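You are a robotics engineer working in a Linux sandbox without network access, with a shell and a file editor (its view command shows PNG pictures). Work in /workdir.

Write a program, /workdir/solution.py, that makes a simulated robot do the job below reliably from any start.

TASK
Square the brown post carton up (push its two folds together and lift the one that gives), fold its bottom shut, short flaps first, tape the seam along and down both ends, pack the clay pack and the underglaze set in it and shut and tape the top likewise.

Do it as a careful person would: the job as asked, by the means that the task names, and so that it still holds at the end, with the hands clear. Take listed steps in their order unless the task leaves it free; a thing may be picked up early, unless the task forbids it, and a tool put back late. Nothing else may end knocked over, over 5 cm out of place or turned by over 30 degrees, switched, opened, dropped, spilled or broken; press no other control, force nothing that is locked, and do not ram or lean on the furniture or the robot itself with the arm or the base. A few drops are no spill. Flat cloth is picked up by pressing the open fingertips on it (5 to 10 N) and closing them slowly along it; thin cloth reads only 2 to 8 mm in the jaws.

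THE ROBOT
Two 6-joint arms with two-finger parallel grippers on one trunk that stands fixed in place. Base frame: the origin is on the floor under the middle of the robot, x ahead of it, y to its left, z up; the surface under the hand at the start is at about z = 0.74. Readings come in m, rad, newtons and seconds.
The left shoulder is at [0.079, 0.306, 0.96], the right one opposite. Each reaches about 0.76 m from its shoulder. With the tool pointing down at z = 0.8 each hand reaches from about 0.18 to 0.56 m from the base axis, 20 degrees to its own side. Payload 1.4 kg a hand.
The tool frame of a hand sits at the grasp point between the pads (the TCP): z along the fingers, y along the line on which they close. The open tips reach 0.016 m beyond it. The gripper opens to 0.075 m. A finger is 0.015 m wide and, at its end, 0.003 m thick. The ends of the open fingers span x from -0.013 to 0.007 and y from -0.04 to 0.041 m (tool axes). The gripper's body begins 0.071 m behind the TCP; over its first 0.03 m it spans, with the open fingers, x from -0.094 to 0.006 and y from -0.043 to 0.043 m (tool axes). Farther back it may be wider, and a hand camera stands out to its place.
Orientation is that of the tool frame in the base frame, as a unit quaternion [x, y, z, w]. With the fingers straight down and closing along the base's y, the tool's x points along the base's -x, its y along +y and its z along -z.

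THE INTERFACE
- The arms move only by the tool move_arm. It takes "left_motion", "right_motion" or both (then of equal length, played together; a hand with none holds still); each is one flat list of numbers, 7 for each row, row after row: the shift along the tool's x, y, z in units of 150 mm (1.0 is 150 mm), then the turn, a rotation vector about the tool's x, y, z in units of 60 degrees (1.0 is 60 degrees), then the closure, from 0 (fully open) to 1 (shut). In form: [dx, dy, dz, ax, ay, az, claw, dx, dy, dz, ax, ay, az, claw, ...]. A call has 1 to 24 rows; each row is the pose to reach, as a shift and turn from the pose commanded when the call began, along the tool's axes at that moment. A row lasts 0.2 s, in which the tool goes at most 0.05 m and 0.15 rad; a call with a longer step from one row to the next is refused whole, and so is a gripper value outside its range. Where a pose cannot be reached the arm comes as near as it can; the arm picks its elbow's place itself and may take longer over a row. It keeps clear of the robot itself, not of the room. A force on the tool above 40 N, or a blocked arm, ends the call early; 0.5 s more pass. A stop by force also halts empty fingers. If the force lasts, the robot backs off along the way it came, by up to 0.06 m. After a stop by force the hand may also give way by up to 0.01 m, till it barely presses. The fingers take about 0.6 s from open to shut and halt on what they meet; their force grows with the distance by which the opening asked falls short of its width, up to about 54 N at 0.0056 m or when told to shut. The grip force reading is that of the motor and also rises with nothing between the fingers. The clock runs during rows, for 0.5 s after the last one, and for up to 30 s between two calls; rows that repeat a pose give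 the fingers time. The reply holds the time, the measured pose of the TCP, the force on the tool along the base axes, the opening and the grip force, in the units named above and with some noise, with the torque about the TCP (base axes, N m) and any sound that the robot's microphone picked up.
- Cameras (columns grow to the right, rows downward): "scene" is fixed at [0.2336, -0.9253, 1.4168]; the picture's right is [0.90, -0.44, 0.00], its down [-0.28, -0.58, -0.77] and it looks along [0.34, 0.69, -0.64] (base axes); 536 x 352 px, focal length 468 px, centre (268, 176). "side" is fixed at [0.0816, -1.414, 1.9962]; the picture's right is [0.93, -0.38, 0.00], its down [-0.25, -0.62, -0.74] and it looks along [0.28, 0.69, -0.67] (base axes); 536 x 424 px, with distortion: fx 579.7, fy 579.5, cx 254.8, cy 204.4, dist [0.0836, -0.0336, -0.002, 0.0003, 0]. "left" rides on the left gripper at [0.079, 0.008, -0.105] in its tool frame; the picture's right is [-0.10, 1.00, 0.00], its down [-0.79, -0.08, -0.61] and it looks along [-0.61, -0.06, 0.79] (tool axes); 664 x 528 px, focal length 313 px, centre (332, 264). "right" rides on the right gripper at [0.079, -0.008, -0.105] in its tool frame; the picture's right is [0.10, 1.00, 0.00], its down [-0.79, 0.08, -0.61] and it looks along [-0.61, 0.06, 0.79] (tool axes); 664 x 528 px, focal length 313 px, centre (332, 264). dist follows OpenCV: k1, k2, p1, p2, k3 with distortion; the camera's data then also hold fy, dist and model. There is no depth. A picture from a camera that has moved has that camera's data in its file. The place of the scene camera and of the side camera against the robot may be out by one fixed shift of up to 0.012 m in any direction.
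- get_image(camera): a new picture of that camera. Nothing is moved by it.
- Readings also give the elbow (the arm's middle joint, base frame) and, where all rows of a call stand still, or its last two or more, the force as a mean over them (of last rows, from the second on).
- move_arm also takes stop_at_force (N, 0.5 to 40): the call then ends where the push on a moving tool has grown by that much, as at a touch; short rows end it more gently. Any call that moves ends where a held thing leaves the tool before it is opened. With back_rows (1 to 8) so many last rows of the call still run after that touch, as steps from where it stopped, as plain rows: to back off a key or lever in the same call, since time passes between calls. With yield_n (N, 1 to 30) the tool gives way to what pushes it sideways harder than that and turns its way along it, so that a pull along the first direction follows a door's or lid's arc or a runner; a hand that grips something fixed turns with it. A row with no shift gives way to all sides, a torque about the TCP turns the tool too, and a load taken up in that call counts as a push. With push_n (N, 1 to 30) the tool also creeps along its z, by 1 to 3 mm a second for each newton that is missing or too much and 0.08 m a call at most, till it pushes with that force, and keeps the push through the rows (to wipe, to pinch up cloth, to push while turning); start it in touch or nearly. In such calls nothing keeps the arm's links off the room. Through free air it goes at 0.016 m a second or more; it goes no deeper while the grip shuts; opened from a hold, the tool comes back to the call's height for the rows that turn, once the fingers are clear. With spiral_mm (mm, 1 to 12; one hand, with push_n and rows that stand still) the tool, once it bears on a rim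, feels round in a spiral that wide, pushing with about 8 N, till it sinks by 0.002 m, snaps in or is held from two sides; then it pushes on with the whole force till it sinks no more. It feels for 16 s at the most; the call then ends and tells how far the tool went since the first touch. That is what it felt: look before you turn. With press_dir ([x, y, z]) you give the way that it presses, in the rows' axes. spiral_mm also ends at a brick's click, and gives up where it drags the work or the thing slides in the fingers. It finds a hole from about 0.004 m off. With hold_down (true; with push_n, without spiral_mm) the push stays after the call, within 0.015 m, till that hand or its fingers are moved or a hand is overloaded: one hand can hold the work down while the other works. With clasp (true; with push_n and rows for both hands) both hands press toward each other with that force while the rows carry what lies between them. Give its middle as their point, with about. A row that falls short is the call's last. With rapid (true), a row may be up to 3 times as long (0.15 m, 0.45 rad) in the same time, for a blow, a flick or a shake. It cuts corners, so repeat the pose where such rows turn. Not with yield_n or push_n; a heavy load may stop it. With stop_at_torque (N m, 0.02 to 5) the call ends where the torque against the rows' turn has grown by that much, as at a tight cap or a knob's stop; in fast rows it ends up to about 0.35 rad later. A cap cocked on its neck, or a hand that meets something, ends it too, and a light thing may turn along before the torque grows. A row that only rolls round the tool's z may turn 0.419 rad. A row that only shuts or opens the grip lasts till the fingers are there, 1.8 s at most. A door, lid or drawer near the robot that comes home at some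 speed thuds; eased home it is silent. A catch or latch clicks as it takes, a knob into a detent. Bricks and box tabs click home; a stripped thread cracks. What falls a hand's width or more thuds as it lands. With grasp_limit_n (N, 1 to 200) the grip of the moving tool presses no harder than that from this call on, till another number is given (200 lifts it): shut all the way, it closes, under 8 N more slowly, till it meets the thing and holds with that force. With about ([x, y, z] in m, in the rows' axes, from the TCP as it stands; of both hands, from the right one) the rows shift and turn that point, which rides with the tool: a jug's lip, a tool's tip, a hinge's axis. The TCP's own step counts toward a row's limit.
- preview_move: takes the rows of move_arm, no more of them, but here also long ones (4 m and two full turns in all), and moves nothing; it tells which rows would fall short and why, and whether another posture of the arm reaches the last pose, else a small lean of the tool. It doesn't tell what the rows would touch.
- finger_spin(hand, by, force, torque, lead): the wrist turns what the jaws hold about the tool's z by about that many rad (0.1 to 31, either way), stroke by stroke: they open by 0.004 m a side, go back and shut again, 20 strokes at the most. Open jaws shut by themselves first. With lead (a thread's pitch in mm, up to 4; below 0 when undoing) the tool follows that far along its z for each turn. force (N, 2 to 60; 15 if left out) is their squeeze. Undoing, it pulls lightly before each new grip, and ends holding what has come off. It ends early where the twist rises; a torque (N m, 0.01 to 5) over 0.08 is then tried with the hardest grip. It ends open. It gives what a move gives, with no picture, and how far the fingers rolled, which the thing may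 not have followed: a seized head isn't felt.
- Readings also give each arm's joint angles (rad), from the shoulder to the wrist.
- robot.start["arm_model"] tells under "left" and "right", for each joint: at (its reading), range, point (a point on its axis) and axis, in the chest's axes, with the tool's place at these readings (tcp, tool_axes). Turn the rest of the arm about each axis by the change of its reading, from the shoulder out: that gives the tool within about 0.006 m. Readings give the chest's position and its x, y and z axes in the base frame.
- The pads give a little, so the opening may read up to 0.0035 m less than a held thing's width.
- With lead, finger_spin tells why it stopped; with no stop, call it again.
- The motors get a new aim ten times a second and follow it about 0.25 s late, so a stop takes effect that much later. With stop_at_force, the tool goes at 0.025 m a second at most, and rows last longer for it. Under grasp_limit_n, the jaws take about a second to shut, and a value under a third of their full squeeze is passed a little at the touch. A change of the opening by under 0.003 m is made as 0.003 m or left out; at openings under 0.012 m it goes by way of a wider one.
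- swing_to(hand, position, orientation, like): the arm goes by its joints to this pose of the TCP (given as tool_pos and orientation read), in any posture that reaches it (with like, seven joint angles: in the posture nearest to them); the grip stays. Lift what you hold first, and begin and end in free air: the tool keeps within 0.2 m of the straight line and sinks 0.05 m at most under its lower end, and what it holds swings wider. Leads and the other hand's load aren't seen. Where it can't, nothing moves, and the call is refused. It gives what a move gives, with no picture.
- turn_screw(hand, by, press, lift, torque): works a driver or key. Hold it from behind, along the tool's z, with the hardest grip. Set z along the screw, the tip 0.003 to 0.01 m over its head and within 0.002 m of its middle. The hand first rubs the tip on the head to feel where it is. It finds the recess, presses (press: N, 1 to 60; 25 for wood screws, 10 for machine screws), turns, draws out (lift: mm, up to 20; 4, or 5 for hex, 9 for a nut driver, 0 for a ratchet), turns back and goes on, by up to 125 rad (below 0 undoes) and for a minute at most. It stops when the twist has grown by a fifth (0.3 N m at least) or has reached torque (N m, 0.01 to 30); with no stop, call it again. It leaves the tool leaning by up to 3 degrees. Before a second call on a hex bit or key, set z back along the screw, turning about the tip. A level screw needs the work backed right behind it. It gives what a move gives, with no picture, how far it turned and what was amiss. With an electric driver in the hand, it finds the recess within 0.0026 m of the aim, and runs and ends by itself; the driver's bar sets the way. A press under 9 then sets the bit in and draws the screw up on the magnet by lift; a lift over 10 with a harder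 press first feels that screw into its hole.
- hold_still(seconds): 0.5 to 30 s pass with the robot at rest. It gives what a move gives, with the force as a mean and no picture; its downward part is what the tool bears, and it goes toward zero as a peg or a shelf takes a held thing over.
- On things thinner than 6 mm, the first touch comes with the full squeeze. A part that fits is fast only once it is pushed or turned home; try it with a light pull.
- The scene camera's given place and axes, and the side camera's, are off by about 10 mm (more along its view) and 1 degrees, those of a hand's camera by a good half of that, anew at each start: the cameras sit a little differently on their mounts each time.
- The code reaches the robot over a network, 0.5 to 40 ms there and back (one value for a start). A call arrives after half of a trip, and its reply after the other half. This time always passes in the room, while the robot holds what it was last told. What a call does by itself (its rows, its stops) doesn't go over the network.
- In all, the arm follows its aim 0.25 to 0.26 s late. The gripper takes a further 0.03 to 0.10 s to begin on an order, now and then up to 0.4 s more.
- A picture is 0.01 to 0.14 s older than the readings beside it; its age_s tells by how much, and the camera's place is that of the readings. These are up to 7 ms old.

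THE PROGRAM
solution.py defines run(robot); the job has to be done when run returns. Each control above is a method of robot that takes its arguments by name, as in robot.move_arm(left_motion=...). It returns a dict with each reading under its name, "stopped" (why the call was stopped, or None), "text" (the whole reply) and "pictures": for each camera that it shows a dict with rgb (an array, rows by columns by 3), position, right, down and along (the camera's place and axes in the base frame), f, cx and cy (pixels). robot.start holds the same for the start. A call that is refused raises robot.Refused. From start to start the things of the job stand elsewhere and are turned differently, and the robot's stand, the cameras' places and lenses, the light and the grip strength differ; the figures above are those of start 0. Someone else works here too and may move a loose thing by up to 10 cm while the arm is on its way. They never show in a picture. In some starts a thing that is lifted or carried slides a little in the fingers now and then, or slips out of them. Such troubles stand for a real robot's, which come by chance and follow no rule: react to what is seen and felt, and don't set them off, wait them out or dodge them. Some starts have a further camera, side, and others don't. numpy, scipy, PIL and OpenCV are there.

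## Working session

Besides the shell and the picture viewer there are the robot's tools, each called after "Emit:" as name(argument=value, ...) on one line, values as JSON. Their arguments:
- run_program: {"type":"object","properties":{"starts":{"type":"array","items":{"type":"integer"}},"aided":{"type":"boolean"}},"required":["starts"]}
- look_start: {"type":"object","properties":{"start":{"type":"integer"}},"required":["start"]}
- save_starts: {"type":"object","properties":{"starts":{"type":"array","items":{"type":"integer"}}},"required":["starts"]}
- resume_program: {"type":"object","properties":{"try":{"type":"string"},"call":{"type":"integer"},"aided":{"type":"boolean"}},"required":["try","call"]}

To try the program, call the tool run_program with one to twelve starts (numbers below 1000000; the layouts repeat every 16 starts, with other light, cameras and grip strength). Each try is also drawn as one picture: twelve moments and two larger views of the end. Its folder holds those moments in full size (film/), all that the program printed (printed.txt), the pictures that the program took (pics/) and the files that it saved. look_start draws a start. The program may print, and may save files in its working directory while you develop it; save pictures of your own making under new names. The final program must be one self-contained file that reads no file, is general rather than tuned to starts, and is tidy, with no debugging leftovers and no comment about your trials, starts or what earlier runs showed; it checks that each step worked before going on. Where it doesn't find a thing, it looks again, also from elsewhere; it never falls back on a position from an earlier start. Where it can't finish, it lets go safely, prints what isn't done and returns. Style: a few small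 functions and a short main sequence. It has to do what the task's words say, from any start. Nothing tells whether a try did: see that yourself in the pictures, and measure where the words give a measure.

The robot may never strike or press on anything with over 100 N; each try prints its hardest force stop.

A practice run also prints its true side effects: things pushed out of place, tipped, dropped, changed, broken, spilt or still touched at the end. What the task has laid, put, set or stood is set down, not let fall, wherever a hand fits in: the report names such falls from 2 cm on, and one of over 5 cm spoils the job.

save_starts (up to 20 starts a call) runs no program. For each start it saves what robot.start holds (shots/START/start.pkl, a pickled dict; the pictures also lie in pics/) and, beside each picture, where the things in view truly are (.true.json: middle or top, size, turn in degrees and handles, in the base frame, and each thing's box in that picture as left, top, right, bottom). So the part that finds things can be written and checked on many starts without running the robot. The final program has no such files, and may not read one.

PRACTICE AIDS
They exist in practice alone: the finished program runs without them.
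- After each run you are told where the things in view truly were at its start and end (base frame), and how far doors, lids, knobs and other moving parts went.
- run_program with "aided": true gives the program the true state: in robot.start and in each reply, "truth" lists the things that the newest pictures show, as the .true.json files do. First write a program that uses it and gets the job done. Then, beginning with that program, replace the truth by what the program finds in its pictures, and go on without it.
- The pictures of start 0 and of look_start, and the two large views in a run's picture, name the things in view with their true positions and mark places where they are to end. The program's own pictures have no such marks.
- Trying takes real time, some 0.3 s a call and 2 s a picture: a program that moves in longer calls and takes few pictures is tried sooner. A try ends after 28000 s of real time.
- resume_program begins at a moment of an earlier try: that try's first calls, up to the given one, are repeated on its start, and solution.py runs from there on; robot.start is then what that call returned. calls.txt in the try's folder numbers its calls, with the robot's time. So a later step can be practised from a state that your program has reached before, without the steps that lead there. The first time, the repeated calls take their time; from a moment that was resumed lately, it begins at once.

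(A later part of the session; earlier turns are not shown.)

```bash
cd /workdir; cat runs/066*/log.txt | grep -v '^    true' | sed 's/ bb=.*|/ |/; s/np.float64//; s/ y[-0-9]* t9.//' | cut -c1-150 | head -70
```

```text
CK short 230 t 0
fit 232 tape g 1 f0.86 s0.61 [ 469 -498   29] y6 err [ 9 -6  0] y 7.0 
fit 236 tape g 1 f0.98 s0.68 [ 471 -498   25] y6 err [11 -6 -4] y 7.0 
fit 257 tape g 1 f0.89 s0.67 [ 467 -484   29] y47 err [ 8 -4  0] y 46.0 
held L [448  63 177] F[ 0 -1 15] R [ 281 -500  309] F[ 1 -1  1]  | [0.367, -0.018, 0.866] 
fit 271 tape g 1 f0.97 s0.65 [ 465 -484   29] y45 err [ 6 -4  0] y 46.0 
[0 0 0] (0.128, -0.06) roller [129  -5 -67] F [-1. -2. -6.] gun err [ 7. -0. -5.]  | [0.367, -0.018, 0.866] 
[-5  0  0] (0.124, -0.06) roller [109  -4 -59] F [-1. -6. -3.] gun err [ 7.  3. -4.]  | [0.367, -0.013, 0.87] 
NOTE 293 heard: rip
[-4.  0.  1.] (0.124, -0.03) roller [106   7 -20] F [-3. -4. -7.] gun err [ 7.  2. -6.]  | [0.367, -0.011, 0.871] 
[-4.   0.   0.5] (0.124, -0.016) roller [106   6  -8] F [-2. -4. -5.] gun err [ 8.  2. -6.]  | [0.367, -0.012, 0.871] 
[-4.   0.   0.1] (0.124, -0.008) roller [106   4  -5] F [-2. -4. -7.] gun err [ 7.  2. -5.]  | [0.367, -0.012, 0.871] 
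[-4.  0. -0.] (0.124, -0.006) roller [106   2  -3] F [ 0. -3. -6.] gun err [ 7.  2. -5.]  | [0.367, -0.012, 0.871] 
[-1.2  0.  -0.2] (0.12, (0.006)) roller [100   1   6] F [-2. -3. -8.] gun err [ 7. -0. -5.]  | [0.367, -0.017, 0.866] 
[-1.2  0.  -0.2] (0.12, (0.01)) roller [102   1  12] F [-0. -1. -6.] gun err [ 8. -2. -6.]  | [0.367, -0.017, 0.866] 
[-1.2  0.  -0.2] (0.12, (0.014)) roller [103   1  16] F [-2. -1. -6.] gun err [ 8. -2. -6.]  | [0.367, -0.017, 0.866] 
[-1.2  0.  -0.2] (0.12, (0.018000000000000002)) roller [102   0  18] F [-2. -1. -6.] gun err [ 8. -1. -6.]  | [0.367, -0.017, 0.866] 
[-1.2  0.  -0.2] (0.12, (0.022)) roller [103   1  22] F [-2. -1. -7.] gun err [ 8. -0. -6.]  | [0.367, -0.017, 0.866] 
[-1.2  0.  -0.2] (0.12, (0.026000000000000002)) roller [103   1  26] F [-2. -1. -6.] gun err [ 8. -2. -6.]  | [0.367, -0.017, 0.866] 
[-1.2  0.  -0.2] (0.12, (0.03)) roller [102   0  29] F [-0. -0. -5.] gun err [ 8. -1. -6.]  | [0.367, -0.017, 0.866] 
[-1.2  0.  -0.2] (0.12, (0.034)) roller [101   1  34] F [-2. -1. -6.] gun err [ 8. -2. -6.]  | [0.367, -0.017, 0.866] 
[-1.2  0.  -0.2] (0.12, (0.038)) roller [102   2  40] F [-1. -1. -5.] gun err [ 8. -2. -6.]  | [0.367, -0.017, 0.866] 
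taping: the roller did not get over the edge
NOTE 320 heard: snap
fit 341 carton 1 f0.96 s0.66 [449 -24 127] y-90 err [ 6 -6  1] y -90.0 [91 55 90 57 91  0  0  0  0]
CK short_341 341 t 497
fit 343 tape g 1 f0.89 s0.68 [ 461 -485   29] y48 err [ 5 -3  0] y 46.0 
held L [447  66 178] F[ 0  0 15] R [ 279 -501  308] F[-1  1 -1]  | [0.367, -0.017, 0.866] 
fit 356 tape g 1 f0.98 s0.69 [ 463 -485   24] y46 err [ 7 -3 -5] y 46.0 
[0 0 0] (0.128, -0.06) roller [128  -5 -67] F [-2. -1. -6.] gun err [ 7.  0. -4.]  | [0.367, -0.017, 0.866] 
[-5  0  0] (0.124, -0.06) roller [110  -5 -62] F [-2. -6. -7.] gun err [ 6.  3. -5.]  | [0.367, -0.013, 0.869] 
[-4.  0.  1.] (0.124, -0.03) roller [106   7 -22] F [-2. -4. -6.] gun err [ 7.  3. -5.]  | [0.367, -0.009, 0.872] 
[-4.   0.   0.6] (0.124, -0.016) roller [106   7  -9] F [-3. -2. -6.] gun err [ 7.  2. -5.]  | [0.367, -0.009, 0.872] 
[-4.   0.   0.2] (0.124, -0.008) roller [105   5  -4] F [-1. -4. -6.] gun err [ 6.  3. -5.]  | [0.367, -0.009, 0.872] 
[-4.  0.  0.] (0.124, -0.006) roller [105   2  -2] F [-0. -2. -5.] gun err [ 6.  3. -6.]  | [0.367, -0.01, 0.872] 
[-1.2  0.  -0.2] (0.12, (0.006)) roller [102   0   6] F [-1. -1. -6.] gun err [ 7.  0. -5.]  | [0.367, -0.017, 0.866] 
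[-1.2  0.  -0.2] (0.12, (0.01)) roller [103   1  10] F [-2. -2. -7.] gun err [ 7. -0. -6.]  | [0.367, -0.017, 0.866] 
[-1.2  0.  -0.2] (0.12, (0.014)) roller [103   2  14] F [-2. -0. -6.] gun err [ 8. -1. -5.]  | [0.367, -0.017, 0.866] 
[-1.2  0.  -0.2] (0.12, (0.018000000000000002)) roller [103   1  17] F [-1. -0. -6.] gun err [ 7. -1. -6.]  | [0.367, -0.017, 0.866] 
[-1.2  0.  -0.2] (0.12, (0.022)) roller [103   2  22] F [ 0. -1. -5.] gun err [ 7. -1. -5.]  | [0.367, -0.017, 0.866] 
[-1.2  0.  -0.2] (0.12, (0.026000000000000002)) roller [102   1  28] F [-0. -1. -6.] gun err [ 7. -0. -5.]  | [0.367, -0.017, 0.866] 
[-1.2  0.  -0.2] (0.12, (0.03)) roller [104   2  30] F [-1. -1. -5.] gun err [ 8. -2. -5.]  | [0.367, -0.017, 0.866] 
[-1.2  0.  -0.2] (0.12, (0.034)) roller [103   1  34] F [-2. -2. -7.] gun err [ 7. -1. -6.]  | [0.367, -0.017, 0.866] 
[-1.2  0.  -0.2] (0.12, (0.038)) roller [104   2  41] F [-0. -0. -6.] gun err [ 8. -3. -5.]  | [0.367, -0.017, 0.866] 
taping: the roller did not get over the edge
fit 426 carton 1 f0.97 s0.72 [449 -21 127] y-90 err [ 6 -5  1] y -90.0 [91 55 90 57 91  0  0  0  0]
CK short_426 426 t 592
fit 428 tape g 1 f0.87 s0.64 [ 460 -487   29] y48 err [ 7 -3  0] y 47.0 
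held L [446  65 178] F[ 1 -1 16] R [ 278 -501  311] F[ 0  0 -2]  | [0.367, -0.016, 0.866] 
fit 442 tape g 1 f0.97 s0.68 [ 460 -485   27] y47 err [ 7 -1 -2] y 47.0 
[0 0 0] (0.128, -0.06) roller [129  -4 -65] F [ 1. -1. -5.] gun err [ 6.  0. -6.]  | [0.367, -0.016, 0.866] 
[-5  0  0] (0.124, -0.06) roller [110  -5 -58] F [-3. -6. -6.] gun err [ 6.  5. -5.]  | [0.367, -0.011, 0.87] 
NOTE 462 heard: rip
[-4.  0.  1.] (0.124, -0.03) roller [107   7 -23] F [-3. -5. -8.] gun err [ 6.  4. -6.]  | [0.367, -0.009, 0.872] 
[-4.   0.   0.7] (0.124, -0.016) roller [106   6  -8] F [-2. -4. -7.] gun err [ 6.  3. -7.]  | [0.367, -0.009, 0.872] 
[-4.   0.   0.3] (0.124, -0.008) roller [107   4  -4] F [-0. -3. -7.] gun err [ 6.  3. -7.]  | [0.367, -0.009, 0.872] 
[-4.   0.   0.1] (0.124, -0.006) roller [107   3  -3] F [-1. -4. -6.] gun err [ 6.  2. -7.]  | [0.367, -0.009, 0.872] 
[-1.2  0.  -0.1] (0.12, (0.006)) roller [100   1   6] F [-2. -2. -6.] gun err [ 7. -0. -7.]  | [0.367, -0.016, 0.866] 
[-1.2  0.  -0.1] (0.12, (0.01)) roller [101   2  11] F [-1. -1. -6.] gun err [ 7. -2. -7.]  | [0.367, -0.016, 0.866] 
[-1.2  0.  -0.1] (0.12, (0.014)) roller [102   1  18] F [-2. -0. -6.] gun err [ 7. -1. -7.]  | [0.367, -0.016, 0.866] 
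[-1.2  0.  -0.1] (0.12, (0.018000000000000002)) roller [102   1  19] F [-3. -2. -8.] gun err [ 7. -1. -7.]  | [0.367, -0.016, 0.866] 
[-1.2  0.  -0.1] (0.12, (0.022)) roller [101   3  24] F [-0. -1. -6.] gun err [ 7. -1. -7.]  | [0.367, -0.016, 0.866] 
[-1.2  0.  -0.1] (0.12, (0.026000000000000002)) roller [102   2  27] F [-1. -0. -5.] gun err [ 8. -2. -7.]  | [0.367, -0.016, 0.866] 
[-1.2  0.  -0.1] (0.12, (0.03)) roller [100   0  30] F [-2. -1. -7.] gun err [ 7. -1. -7.]  | [0.367, -0.016, 0.866] 
[-1.2  0.  -0.1] (0.12, (0.034)) roller [102   3  35] F [-1. -1. -5.] gun err [ 7. -2. -6.]  | [0.367, -0.016, 0.866] 
[-1.2  0.  -0.1] (0.12, (0.038)) roller [102   3  39] F [-1. -0. -4.] gun err [ 8. -2. -7.]  | [0.367, -0.016, 0.866] 
taping: the roller did not get over the edge
NOTE 489 heard: snap
fit 510 carton 1 f0.96 s0.69 [449 -20 127] y-89 err [ 6 -5  1] y -89.0 [90 55 90 57 91  0  0  0  0]
CK short_510 510 t 686
```

```bash
cd /workdir/src; wc -l *.py; cat p8_tape.py
```

```text
   115 dbg.py
    28 e.py
     4 ed.py
    14 mk.py
     6 o_1.py
    19 o_2.py
    10 o_3.py
    15 o_4.py
    17 o_5.py
    13 o_6.py
    14 o_7.py
     8 o_8.py
    12 o_9.py
    13 o_c.py
     7 o_cal.py
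    17 o_col.py
     4 o_f.py
    19 o_lay.py
     9 o_leaf.py
    11 o_m.py
    12 o_mos.py
    17 o_r.py
    11 o_t.py
     7 o_t2.py
     5 o_v.py
     4 o_v2.py
    72 off.py
   294 p1_core.py
   134 p2_cal.py
   293 p3_vision.py
    94 p4_find.py
   136 p5_hands.py
    86 p6_square.py
   166 p7_fold.py
   152 p8_tape.py
    76 p9_pack.py
    60 smoke.py
     5 x1.py
     9 x2.py
     3 x3.py
    20 x4.py
    30 x5.py
     5 xa.py
  2046 total


# ---------------------------------------------------------------- taping

def across_handle(roll, lean, way, x=-0.085, depth=0.015):
    """A tool pose across the gun's handle, in the gun's frame."""
    return pose([x, -0.0165, 0], rot(roll * X)) @ tip(-depth * Z, [np.sin(lean), 0, -np.cos(lean)], way * X)


def shift_gun(bot, goal):
    """Take the gun as near to a pose as the wrist allows. If it is not lying on its side plate, roll it that way."""
    arm, gun, yaws = bot.right, bot.gun, range(0, 360, 10)
    grasps = [across_handle(roll, lean, way) for roll in rad([0, 90, 180, 270]) for lean in rad([0, 20, 35] + [55] * int(gun.T[2, 0] < -0.5)) for way in (1, -1)]
    if gun.flat:
        places = [goal @ level(0 * Z, rad(yaw)) for yaw in yaws]
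    else:
        lies = gun.lain(-90, -48, yaws) + gun.lain(180, 0, [55]) if gun.T[2, 2] < -0.7 else gun.lain(25 * np.sign(gun.T[2, 1]), 0, yaws)
        places = [moved(T, bench(bot)[:3, 3] * [1, 1, 0] + [0.03, 0.04, 0]) for T in lies]

    def ease(choice):
        G, P = choice
        fitting = -0.1 * norm(between(goal, P)) if gun.flat else 0.2 * (P @ G)[:2, 2] @ [0.8, 0.6]
        return 2 * min(arm.margin(gun.T @ G), 0.05) + min(arm.margin(P @ G), 0.08) - 0.1 * (gun.T @ G)[2, 2] + fitting

    grasp, place = max(((G, P) for G in grasps if (gun.T @ G)[2, 2] < -0.6 for P in places), key=ease)
    pick(arm, gun, grasp)
    carry(arm, place, *((0.07, 0.0) if gun.flat else (0.28, 0.33)))
    gun.sure = place[2, 2] > 0.99


def bench(bot):
    """Where the gun lies between two strips."""
    return level([max(0.47, bot.front + 0.14), max(bot.gun.home[1, 3] - 0.05, -0.48), 0.029], rad(45))


def lay_gun(bot, goal):
    gun = bot.gun
    look(bot, gun)
    until(bot, lambda: near(gun.T, goal, 0.03, rad(14)), lambda: shift_gun(bot, goal), lambda: look(bot, gun),
          "laying the tape gun in its place", 8)


def tidy_gun(bot):
    lay_gun(bot, bot.gun.home)


def hold_seam(bot):
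    """Press both long flaps down near their left end."""
    left, carton, F = bot.left, bot.carton, bot.carton.lid
    slit = 0.038 * np.diff(np.sin(carton.joints[carton.long_flaps]))[0]

    def over(height):
        return F @ tip([-0.085, -slit * min(height / 0.05, 1), height], [0.82, 0, -0.57], -Z)

    left.claw = 0.0
    travel(bot, {left: over(0.1)}, F[2, 3] + 0.12)
    bot.settle({left: over(0.08)})
    left.move(over(0.04), force=-4 * Z, step=0.01)
    left.claw = 0.3
    left.move(over(0.01), over(0.002), force=-13 * Z, step=0.01)
    see(bot, 'held')
    _, aside, up = put(inv(F) @ left.T, TIPS)
    if abs(aside) > 0.02 or up > 0.019:
        raise Trouble("the long flaps did not go down")


def roll_tape(bot):
    """Roll tape up the right end wall and along the seam to beyond its middle, and tear it off."""
    arm, gun, F = bot.right, bot.gun, bot.carton.lid
    low = -0.048 if bot.carton.top_up else -0.06

    def roller(u, up, lean):
        R = rot(-rad(lean) * Y) @ np.column_stack([-Z, X, -Y])
        return F @ pose([u, 0, up], R) @ pose(-gun.ROLLER) @ gun.hand

    def roll(push, *points):
        """Move the roller while it pushes with a force; give where it has got to."""
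        arm.move(*(roller(*p) for p in points), force=F[:3, :3] @ push, at=put(inv(gun.hand), gun.ROLLER), step=0.008)
        rep(bot, f'{np.round(push, 1)} {points[-1][:2]}')
        return put(inv(F) @ arm.T @ inv(gun.hand), gun.ROLLER)

    aside, lift = roller(0.22, 0.07 - F[2, 3], -10), 1.0
    bot.swing({arm: arm.reach(aside)})
    bot.settle({arm: roller(0.15, low, -10)})
    roll([0, 0, 0], (0.128, low, -10))
    wall = roll([-5, 0, 0], (0.124, low, -10))[0]
    for up in -0.03, -0.016, -0.008, -0.006:
        lift += 50 * (up - roll([-4, 0, lift], (0.124, up, -4))[2])
    if not any(roll([-1.2, 0, lift], (0.12, up, 3))[0] < wall - 0.014 for up in np.arange(0.006, 0.04, 0.004)):
        raise Trouble("the roller did not get over the edge")
    roll([-0.5, 0, -5], (0.11, 0.0115, 6))
    roll([-1, 0, -5], (0.06, 0.0115, 16), (-0.02, 0.0115, 13))
    roll([0, 0, 0], (-0.02, 0.06, 13), (-0.01, 0.13, 10))
    arm.move(roller(0.22, 0.08, 0), aside)


def lay_strip(bot):
    arm, gun, carton = bot.right, bot.gun, bot.carton
    shut_flaps(bot)
    lay_gun(bot, bench(bot))
    hold_seam(bot)
    pick(arm, gun, across_handle(0, rad(20), 1, -0.0645, 0.02))
    arm.move(raised(arm.T, 0.09))
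    roll_tape(bot)
    carton.joints[carton.upper] = np.pi / 2
    carry(arm, gun.T, 0.09)
    bot.left.move(moved(bot.left.T, 0.03 * Z), moved(bot.left.T, 0.12 * Z), step=0.015)


def taped(carton, end):
    """Whether the last pictures show tape on the seam from past its middle to an end, and down that end."""
    def strip(points, facing):
        across = put(carton.lid, np.array([[[u, v, up] for v in (-0.05, -0.008, 0.008, 0.05)] for u, up in points]))
        yellows = [sample(view.tone[..., 0], view.project(across)) for view in carton.views
                   if put(inv(carton.lid), view.C[:3, 3]) @ facing > points[0] @ facing[::2] + 0.02]
        return np.any([y[:, 1:3].min(1) - y[:, ::3].mean(1) > 0.12 for y in yellows], 0).mean() > 0.8

    return (strip([[end * u, 0] for u in np.arange(0, 0.1, 0.01)], Z)
            and strip([[end * 0.113, -down] for down in np.arange(0.01, 0.041, 0.005)], end * X))


def turn_round(bot, spot):
    """Slide the carton half a turn round, by fingertips on two corners of its upper face."""
    carton = bot.carton
    goal = spot if heading(carton.T) > 0 else spot @ level(0 * Z, np.pi)
    foot = lambda: level(carton.lid[:3, 3] * [1, 1, 0], heading(carton.T))

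    def stroke():
        rest = wrap(heading(goal) - heading(carton.T) - 2) + 2
        start, end = foot(), level(spot[:3, 3], heading(carton.T) + min(rest, rad(95)))
        corners = [np.array([u, v, 0]) for u in (-0.092, 0.092) for v in (-0.057, 0.057)]
        corner = max(corners, key=lambda p: put(blend(start, end, 0.5), p)[1])
        steer(bot, start, end, {arm: -arm.side * corner + carton.lid[2, 3] * Z for arm in bot.arms}, 6 if carton.top_up else 4)
        carton.T = end @ inv(start) @ carton.T

    until(bot, lambda: near(foot(), goal, 0.025, rad(9)), stroke, lambda: look(bot, carton), "turning the carton round", 6)


def tape_seam(bot):
    """Tape from the right end to past the middle, turn the carton round, and do the same again."""
    carton = bot.carton

    def check():
        look(bot, carton, bends(carton.long_flaps))

    for _ in range(4):
        until(bot, lambda: taped(carton, 1), lambda: lay_strip(bot), check, "taping")
        ck(bot, f'strip{int(carton.T[2, 1] > 0)}{_}')
        if taped(carton, -1):
            return
        turn_round(bot, work_spot(bot, -0.02))
    raise Trouble("the tape does not reach both ends")
```

```bash
cd /workdir/src; cat p1_core.py; cat x3.py; cat dbg.py; cat xa.py; cat mk.py
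```

```text
"""Square up, shut, pack and tape a post carton with two soft arms and their hand cameras.

Places are in the base frame with heights counted from the table top. On the carton, u runs
along the seam to the robot's right and v runs away from the robot.
"""
from contextlib import suppress
from itertools import combinations

import cv2
import numpy as np
from scipy.optimize import least_squares
from scipy.spatial.transform import Rotation

X, Y, Z = np.eye(3)
rad, norm, inv = np.radians, np.linalg.norm, np.linalg.inv


class Trouble(Exception):
    """Something did not go as planned."""


# ---------------------------------------------------------------- geometry

def unit(v):
    return np.asarray(v, float) / norm(v, axis=-1, keepdims=True)


def rot(v):
    return cv2.Rodrigues(np.asarray(v, float))[0]


def pose(p, R=np.eye(3)):
    T = np.eye(4)
    T[:3, :3], T[:3, 3] = R, p
    return T


def screw(x):
    """The pose for a shift and a rotation vector."""
    return pose(x[:3], rot(x[3:6]))


def between(A, B):
    """The shift and the rotation vector that lead from A to B, in A's axes."""
    D = inv(A) @ B
    return np.r_[D[:3, 3], Rotation.from_matrix(D[:3, :3]).as_rotvec()]


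def put(T, points):
    return points @ T[:3, :3].T + T[:3, 3]


def moved(T, shift):
    return pose(shift) @ T


def level(p, yaw):
    return pose(p, rot(yaw * Z))


def heading(T):
    return np.arctan2(T[1, 0], T[0, 0])


def blend(A, B, part):
    """The pose part of the way from A to B."""
    return A @ screw(between(A, B) * part)


def near(A, B, shift, turn):
    d = between(A, B)
    return norm(d[:3]) < shift and norm(d[3:]) < turn


def wrap(angle, period=2 * np.pi):
    return (angle + period / 2) % period - period / 2


def tip(p, along, x):
    """The tool pose with the fingertips at p, pointing along a direction."""
    z = unit(along)
    y = unit(np.cross(z, x))
    return pose(p - 0.016 * z, np.column_stack([np.cross(y, z), y, z]))


# ---------------------------------------------------------------- arms

LOW = np.array([-2.52, -1.47, 0.48, -1.47, 0.10, -1.99])
HIGH = np.array([2.95, 1.99, 2.99, 1.47, 3.04, 1.99])
UPPER, FORE, ELBOW_BEND = 0.264, 0.2523, 0.2402
STIFFNESS = np.array([80, 80, 80, 10, 10, 10.0])
FLEX = np.array([0.0012, 0.0012, 0.0012, 0.008, 0.010, 0.012])
FRICTION = np.array([0.0035, 0.0105, 0.0075, 0.0045, 0.0055, 0.0045])
HAND_WEIGHT, HAND_MIDDLE = np.array([0, 22, 8, 7, 8, 10.0]), np.array([-0.032, 0, -0.096])
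TIPS = 0.016 * Z


class Arm:
    """One arm. `read` and `sent` are motor angles; `q` and `T` are the true angles and tool pose."""

    def __init__(self, bot, name, side):
        self.bot, self.name, self.side = bot, name, side
        self.claw, self.load, self.holds = 0.0, (0.0, TIPS), None
        self.set_errors(np.zeros(18))
        self.update(bot.robot.start)
        self.sent = self.read
        picture = bot.robot.start["pictures"][name]
        axes = np.column_stack([picture[k] for k in ("right", "down", "along")])
        self.mount = inv(self.place(self.read)) @ pose(picture["position"] - 0.74 * Z, axes)

    def set_errors(self, x):
        """Take the zero errors of the joints, and the errors of the shoulder's and camera's place."""
        self.zero, self.skew = x[:6], screw(x[12:])
        self.low, self.high = LOW + np.maximum(self.zero, 0), HIGH + np.minimum(self.zero, 0)
        self.base = moved(screw(x[6:12]), [0.06, -0.3 * self.side, 0.22])

    def update(self, reply):
        self.read = np.delete(reply[self.name + "_joint angles"], 2)
        self.width = reply[self.name + "_width"]

    @property
    def q(self):
        return self.read + self.bend(self.read)

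    @property
    def T(self):
        return self.place(self.q)

    def chain(self, q):
        """The tool pose seen from the shoulder, and the Jacobian."""
        turn, aside, roll = self.side * np.array([q[0], np.pi / 2 - q[4], q[5]])
        out, n = np.array([[np.cos(turn), np.sin(turn), 0], [-np.sin(turn), np.cos(turn), 0]])
        upper, fore, hand = (np.sin(t) * out + np.cos(t) * Z for t in np.cumsum(q[1:4]) - [0, ELBOW_BEND, 0])
        joints = np.cumsum([0 * Z, 0.02 * out, UPPER * upper, FORE * fore, 0.074 * hand, 0 * Z], 0)
        z, x0 = np.cos(aside) * hand + np.sin(aside) * n, np.cross(n, hand)
        x = np.cos(roll) * x0 + np.sin(roll) * np.cross(z, x0)
        p = joints[-1] + 0.1663 * z + 0.044 * x
        axes = np.array([self.side * Z, n, n, n, self.side * x0, self.side * z])
        return pose(p, np.column_stack([x, np.cross(z, x), z])), np.c_[np.cross(axes, p - joints), axes].T

    def place(self, q):
        return self.base @ self.chain(q)[0]

    def camera(self, read):
        return self.place(read + self.bend(read)) @ self.mount @ self.skew

    def angles(self, T):
        """The joint angles for a tool pose, whether or not they are in range."""
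        x, _, z, p = (inv(self.base) @ T)[:3].T
        wrist = p - 0.1663 * z - 0.044 * x
        out = unit(wrist * [1, 1, 0])
        n, pitch = np.cross(Z, out), np.arctan2(-z[2], z @ out)
        hand = np.cos(pitch) * out - np.sin(pitch) * Z
        w, x0 = wrist - 0.074 * hand - 0.02 * out, np.cross(n, hand)
        elbow = np.arccos(np.clip((w @ w - UPPER**2 - FORE**2) / (2 * UPPER * FORE), -1, 1))
        lift = np.arctan2(w @ out, w[2]) - np.arctan2(FORE * np.sin(elbow), UPPER + FORE * np.cos(elbow))
        turn, aside = np.arctan2(out[1], out[0]), np.arcsin(z @ n)
        roll = np.arctan2(np.cross(x0, x) @ z, x0 @ x)
        return np.array([self.side * turn, lift, elbow + ELBOW_BEND, pitch + np.pi / 2 - lift - elbow - ELBOW_BEND,
                         np.pi / 2 - self.side * aside, self.side * roll])

    def margin(self, T):
        """How far the pose is from the end of a joint; below zero it is out of reach."""
        q = self.angles(T)
        return min(*(q - self.low), *(self.high - q))

    def reach(self, T):
        """Joint angles that put the fingertips where T has them, leaning as little as need be."""
        if self.margin(T) >= 0:
            return self.angles(T)
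        miss = lambda q: between(T @ pose(TIPS), self.place(q) @ pose(TIPS)) * np.repeat([1, 0.02], 3)
        return least_squares(miss, np.clip(self.angles(T), self.low + 1e-3, self.high - 1e-3), bounds=(self.low, self.high)).x

    def torque(self, q, force, at):
        """The joint torques that give a force at a point of the tool."""
        T, J = self.chain(q)
        return J.T @ np.r_[force, np.cross(T[:3, :3] @ at, force)]

    def bend(self, q):
        """True less read joint angles."""
        weight, middle = self.load
        return self.zero + FLEX * (HAND_WEIGHT * self.torque(q, -Z, HAND_MIDDLE) + self.torque(q, -weight * Z, middle))

    def order(self, q, force=0 * Z, at=TIPS):
        """The motor angles that hold the soft arm at q while it pushes with a force."""
        weight, middle = self.load
        return (q - self.bend(q) + self.torque(q, weight * Z, middle) / STIFFNESS
                + self.torque(q, force, at) * (1 / STIFFNESS + FLEX))

    def lead(self, qs, force=0 * Z, at=TIPS):
        """Motor angles that draw the arm through qs against the friction in its joints."""
        drag, orders = np.zeros(6), []
        for before, q in zip([self.q, *qs], qs):
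            drag = np.clip(drag + 4 * (q - before), -FRICTION, FRICTION)
            orders.append(self.order(q, force, at) + drag)
        return orders

    def short_of(self, T):
        return norm(put(T, TIPS) - put(self.T, TIPS))

    def spring(self, T):
        """The force that holds the fingertips back from where T has them."""
        J = np.array([self.torque(self.q, e, TIPS) for e in (X, Y, Z)])
        return np.linalg.solve(J / STIFFNESS @ J.T, put(T, TIPS) - put(self.T, TIPS))

    def move(self, *poses, force=0 * Z, **how):
        self.bot.move({self: poses}, {self: force}, **how)

    def grip(self, claw, limit=200):
        self.claw = claw
        self.bot.send({self: [self.sent] * 6}, grasp_limit_n=limit)

    def regain(self):
        """After a call that was cut short, tell the motors anew to stay where they are."""
        self.sent = np.clip(self.order(self.q), LOW, HIGH)
        T = moved(self.chain(self.sent)[0], [0.06, -0.3 * self.side, 0.96])
        self.bot.call("swing_to", hand=self.name, position=T[:3, 3].tolist(),
                      orientation=Rotation.from_matrix(T[:3, :3]).as_quat().tolist(),
                      like=np.insert(self.sent, 2, 0).tolist())


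def pieces(A, B, step, turn):
    d = between(A, B)
    return int(max(norm(d[:3]) / step, norm(d[3:]) / turn)) + 1


class Bot:
    """Both arms."""

    def __init__(self, robot):
        self.robot = robot
        self.arms = self.left, self.right = Arm(self, "left", -1), Arm(self, "right", 1)

    def call(self, tool, **args):
        try:
            reply = getattr(self.robot, tool)(**args)
        except self.robot.Refused as refusal:
            raise Trouble(str(refusal)) from refusal
        for arm in self.arms:
            arm.update(reply)
        return reply

    def wait(self, seconds):
        self.call("hold_still", seconds=seconds)

    def send(self, orders, **options):
        """Play motor angles, given for each arm in equal numbers."""
        arms = list(orders)
        rows = [np.array([arm.sent for arm in arms])]
        for goal in np.clip(np.stack(list(orders.values()), 1), LOW - 0.04, HIGH + 0.04):
            n = max(pieces(arm.place(a), arm.place(b), 0.047, 0.14) for arm, a, b in zip(arms, rows[-1], goal))
            rows += list(np.linspace(rows[-1], goal, n + 1)[1:])
        for i in range(1, len(rows), 24):
            part, motions = np.array(rows[i:i + 24]), {}
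            for arm, qs in zip(arms, part.swapaxes(0, 1)):
                steps = [between(arm.place(arm.sent), arm.place(q)) / np.repeat([0.15, rad(60)], 3) for q in qs]
                motions[arm.name + "_motion"] = np.c_[steps, np.full(len(qs), arm.claw)].ravel().tolist()
            reply = self.call("move_arm", **motions, **options)
            for arm, q in zip(arms, part[-1]):
                arm.sent = q
            if reply["stopped"] or "out of reach" in reply["text"]:
                for arm in self.arms:
                    arm.regain()
                raise Trouble(reply["stopped"] or "a hand could not get there")

    def move(self, ways, forces=None, at=TIPS, step=0.04):
        """Take each arm in straight lines through its poses, pushing with its force."""
        qs, now = {arm: [] for arm in ways}, [arm.T for arm in ways]
        for goals in zip(*ways.values()):
            n = max(pieces(A, B, step, min(0.12, 6 * step)) for A, B in zip(now, goals))
            for arm, A, B in zip(ways, now, goals):
                qs[arm] += [arm.reach(blend(A, B, k / n)) for k in range(1, n + 1)]
            now = goals
        self.send({arm: arm.lead(qs[arm], (forces or {}).get(arm, 0 * Z), at) for arm in ways})

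    def swing(self, goals):
        """Take each arm by its joints through free air to its angles."""
        n = int(max(abs(q - arm.q).max() for arm, q in goals.items()) / 0.1) + 1
        ease = np.minimum(np.arange(1, n + 2) / n, 1)[:, None]
        self.send({arm: arm.lead(arm.q + ease * (q - arm.q)) for arm, q in goals.items()})

    def settle(self, goals, step=0.04):
        """Move to poses and then work off what friction leaves of the way."""
        self.move({arm: [T] for arm, T in goals.items()}, step=step)
        for _ in range(3):
            orders = {}
            for arm, T in goals.items():
                q = arm.reach(T)
                if arm.short_of(arm.place(q)) > 0.001:
                    lag, miss = arm.sent - arm.order(arm.q), q - arm.q
                    fresh = np.clip(4 * miss, -FRICTION, FRICTION)
                    orders[arm] = [arm.order(q) + np.where((lag - fresh) * np.sign(miss) > 0, lag, fresh)]
            if orders:
                self.send(orders)
def run(robot):
    b = begin(robot)
    steps(b, tape_seam); print('END', b.robot.n)


# ======== dev layer
import os, pickle, base64, time, zlib
np.set_printoptions(precision=4, suppress=True, linewidth=200)
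class Proxy:
    def __init__(s, robot, n): s._r, s.n, s.start, s.Refused, s.t, s.last = robot, n, robot.start, robot.Refused, 0, robot.start
    def __getattr__(s, k):
        f = getattr(s._r, k)
        def g(*a, **kw):
            s.n += 1
            r = f(*a, **kw); s.t = r.get('time', s.t); s.seen = r
            if k != 'get_image': s.last = r
            for l in r.get('text', '').split('\n'):
                if k != 'get_image' and not l.startswith(('time', 'stops so', 'left_', 'right_', 'chest', 'left joints', 'right joints')): print('NOTE', s.n, l[:200])
            return r
        return g
def begin(robot):
    if RESUME is None: return Bot(Proxy(robot, 0))
    d = pickle.loads(zlib.decompress(base64.b64decode(RESUME))); b = Bot.__new__(Bot); b.robot = Proxy(robot, d['n']); b.__dict__.update(d['bot'])
    b.arms = b.left, b.right = Arm.__new__(Arm), Arm.__new__(Arm); b.things = []
    for c, v in d['things']:
        t = globals()[c]; t = t.__new__(t); t.__dict__.update(v); t.views = []; t.__dict__.setdefault('home', t.T); b.things.append(t)
    b.carton, b.gun, *b.packs = b.things
    for a, s in zip(b.arms, d['arms']): a.__dict__.update(s); a.bot = b; a.low, a.high = LOW + np.maximum(a.zero, 0), HIGH + np.minimum(a.zero, 0); a.holds = None if s['holds'] is None else b.things[s['holds']]
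    return b
def ck(b, name):
    plain = {k: v for k, v in b.__dict__.items() if k not in ('robot', 'arms', 'left', 'right', 'things', 'carton', 'gun', 'packs')}
    arms = [dict({k: v for k, v in a.__dict__.items() if k != 'bot'}, holds=None if a.holds is None else b.things.index(a.holds)) for a in b.arms]
    if os.path.exists(f'ck_{name}.pkl'): name += f'_{b.robot.n}'
    open(f'ck_{name}.pkl', 'wb').write(zlib.compress(pickle.dumps(dict(n=b.robot.n, bot=plain, things=[(type(t).__name__, {k: v for k, v in t.__dict__.items() if k != 'views'}) for t in b.things], arms=arms))))
    print('CK', name, b.robot.n, 't', round(b.robot.t))
def tr(r): return {t['name'].replace('brown post carton ', ''): t for t in r.get('truth', [])}
def truth(b, cams=('scene',)):
    out = {}
    for c in cams: out.update(tr(b.robot.get_image(camera=c)))
    return out
def show(t, tag=''):
    s = str(tag) + ' '
    for n, v in sorted(t.items(), key=lambda k: k[0].split()[::-1]):
        if 'now' in v and ('flap' in n and abs(v['now']) > 3 or n == 'left wall'): s += ''.join(w[0] for w in n.split())[:2] + '=%.0f ' % v['now']
    for n in ('brown post carton',):
        if n in t: v = t[n]; s += f"| {v['centre']} y{v['yaw']:.0f} t{v['tilt']} "
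    g = t.get('red tape gun')
    print(s, *([g['centre'], g['yaw'], g.get('tilt')] if g and GUNLOG else []))
GUNLOG = False
def st(b, tag='', end='\n'):
    r = b.robot.last
    print(tag, *[f"{a.name[0].upper()} {(put(a.T, TIPS) * 1000).round().astype(int)} F{np.array(r[a.name + '_contact_force']).round().astype(int)}" for a in b.arms], end=end)
_reach = Arm.reach
LEAN = {}
def _logreach(s, T):
    q = _reach(s, T)
    if s.margin(T) < 0:
        d = between(T @ pose(TIPS), s.place(q) @ pose(TIPS)); k = (s.name, getattr(s.bot.robot, 'n', 0))
        LEAN[k] = max(LEAN.get(k, (0,)), (round(float(np.degrees(norm(d[3:]))), 1), round(float(norm(d[:3]) * 1000), 1), T[:3, 3].round(2).tolist(), np.degrees(s.angles(T)).round().tolist()))
    return q
Arm.reach = _logreach
_send = Bot.send
def _logsend(s, orders, **kw):
    for k, v in LEAN.items():
        if v[0] > 8 and v[2][2] < 0.2 or v[1] > 4: print('LEAN', k, v)
    LEAN.clear(); return _send(s, orders, **kw)
Bot.send = _logsend
def dumpviews(views, name, extra=None):
    pickle.dump(([dict(hand=v.arm.name, read=v.read, png=cv2.imencode('.png', v.rgb)[1], C=v.C, f=v.f, centre=v.centre) for v in views], extra), open(name + '.pkl', 'wb'))
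VIEWS = []
_vinit = View.__init__
def _loginit(s, arm):
    _vinit(s, arm); s.truth = tr(getattr(arm.bot.robot, 'seen', {})); TRUTH.update(s.truth); s.n = getattr(arm.bot.robot, 'n', 0); VIEWS.append(s)
View.__init__ = _loginit
TRUTH = {}
NAMES = {'carton': 'brown post carton', 'tape gun': 'red tape gun'}
_fit = Thing.fit
FITS = []; QUIET = False; SEARCH = False
_find = find
def find(bot, thing, views, *a):
    global QUIET
    QUIET = True; n = len(FITS)
    try: _find(bot, thing, views, *a)
    finally: QUIET = False; del FITS[n + (len(views) < 12):]
    t = {}
    for v in views: t.update(v.truth)
    g = t.get(NAMES.get(thing.name, thing.name), {})
    print('found', len(views), thing.name, (thing.T[:3, 3] * 1000).round(), 'y', np.degrees(heading(thing.T)).round(), 'up', thing.T[2, :3].round(2), 'true', g.get('centre'), g.get('yaw'), g.get('tilt'))
def _f(s, views, *a, **k):
    before = (s.T.copy(), s.joints.copy()); r = _fit(s, views, *a, **k); t = {}
    for v in views: t.update(v.truth)
    g = t.get(NAMES.get(s.name, s.name), {}); p = put(s.T, -0.0765 * Z) if s.name == 'carton' else s.T[:3, 3]
    if QUIET: FITS.append((s.name, [v.n for v in views], before, (s.T, s.joints), a, t))
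    elif r or not SEARCH:
        print(f"fit {views[-1].n} {s.name[:6]} {int(r)} f{s.filled:.2f} s{s.sharp:.2f} {(s.T[:3, 3] * 1000).round().astype(int)} y{np.degrees(heading(s.T)):.0f}", *(['err', ((p + 0.74 * Z - g['centre']) * 1000).round().astype(int), 'y', g['yaw']] if g else []), np.degrees(s.joints).round().astype(int) if len(s.joints) else '')
        if s.name == 'carton': show(t, '    true')
        FITS.append((s.name, [v.n for v in views], before, (s.T, s.joints), a, t))
    return r
Thing.fit = _f
def dump():
    keep = {n for f in FITS for n in f[1]}
    pickle.dump(({v.n: dict(hand=v.arm.name, read=v.read, png=cv2.imencode('.png', v.rgb)[1], C=v.C, f=v.f, centre=v.centre, grey=getattr(v.arm, 'grey', None), free=cv2.imencode('.png', v.free)[1], truth=v.truth) for v in VIEWS if v.n in keep or hasattr(v, 'keep')}, FITS), open('views.pkl', 'wb'))
def steps(b, *fs):
    try:
        for f in fs:
            f(b); ck(b, f.__name__ + '2' * int(f in (shut_flaps, tape_seam) and b.carton.T[2, 1] > 0))
    except Trouble as e: print('FAILED', f.__name__, e)
    finally: dump()
def see(b, tag='', cams=('scene',)): st(b, tag, ' '); t = truth(b, cams); show(t); return t
DEV = False
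def rep(b, tag):
    g = b.gun; P = b.right.T @ inv(g.hand); t = truth(b); r = b.robot.last; c = t.get('red tape gun', {}).get('centre')
    print(tag, 'roller', (put(inv(b.carton.lid) @ P, g.ROLLER) * 1000).round().astype(int), 'F', np.round(r['right_contact_force']), 'gun err', ((P[:3, 3] + 0.74 * Z - c) * 1000).round() if c else None, end=' '); show(t)
import builtins
def print(*a, **k):
    with open('log.txt', 'a') as f: builtins.print(*a, file=f, **k)
    s = ' '.join(map(str, a))
    if s.startswith(('FAILED', 'Stopped', 'END')) or len(a) == 1 and ': ' in s and not s.startswith('NOTE'): builtins.print(s[:150])
def run(robot):
    b = begin(robot); steps(b, *[s for _, s in STEPS][FIRST:])
    with suppress(Trouble): b.swing({arm: HOME for arm in b.arms})
    print('END', b.robot.n, round(b.robot.t))
FIRST = 0
#!/usr/bin/env python3
"""mk.py [exp.py [run ck]]: no argument builds the final program"""
import zlib, sys, glob, base64, pickle, os
os.chdir('/workdir/src')
src = ''.join(open(f).read() for f in sorted(glob.glob('p[0-9]_*.py')))
if len(sys.argv) > 1:
    res = 'None'
    if len(sys.argv) > 2:
        d = sorted(glob.glob('/workdir/runs/%s*' % ('' if sys.argv[2] == 'last' else sys.argv[2])))[-1]
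        raw = open(f'{d}/ck_{sys.argv[3]}.pkl', 'rb').read()
        res = repr(base64.b64encode(raw).decode()); print('resume', os.path.basename(d), pickle.loads(zlib.decompress(raw))['n'])
    src += f'\nRESUME = {res}\n' + open('dbg.py').read() + open(sys.argv[1]).read()
compile(src, 'solution.py', 'exec')
open('../solution.py', 'w').write(src)
```

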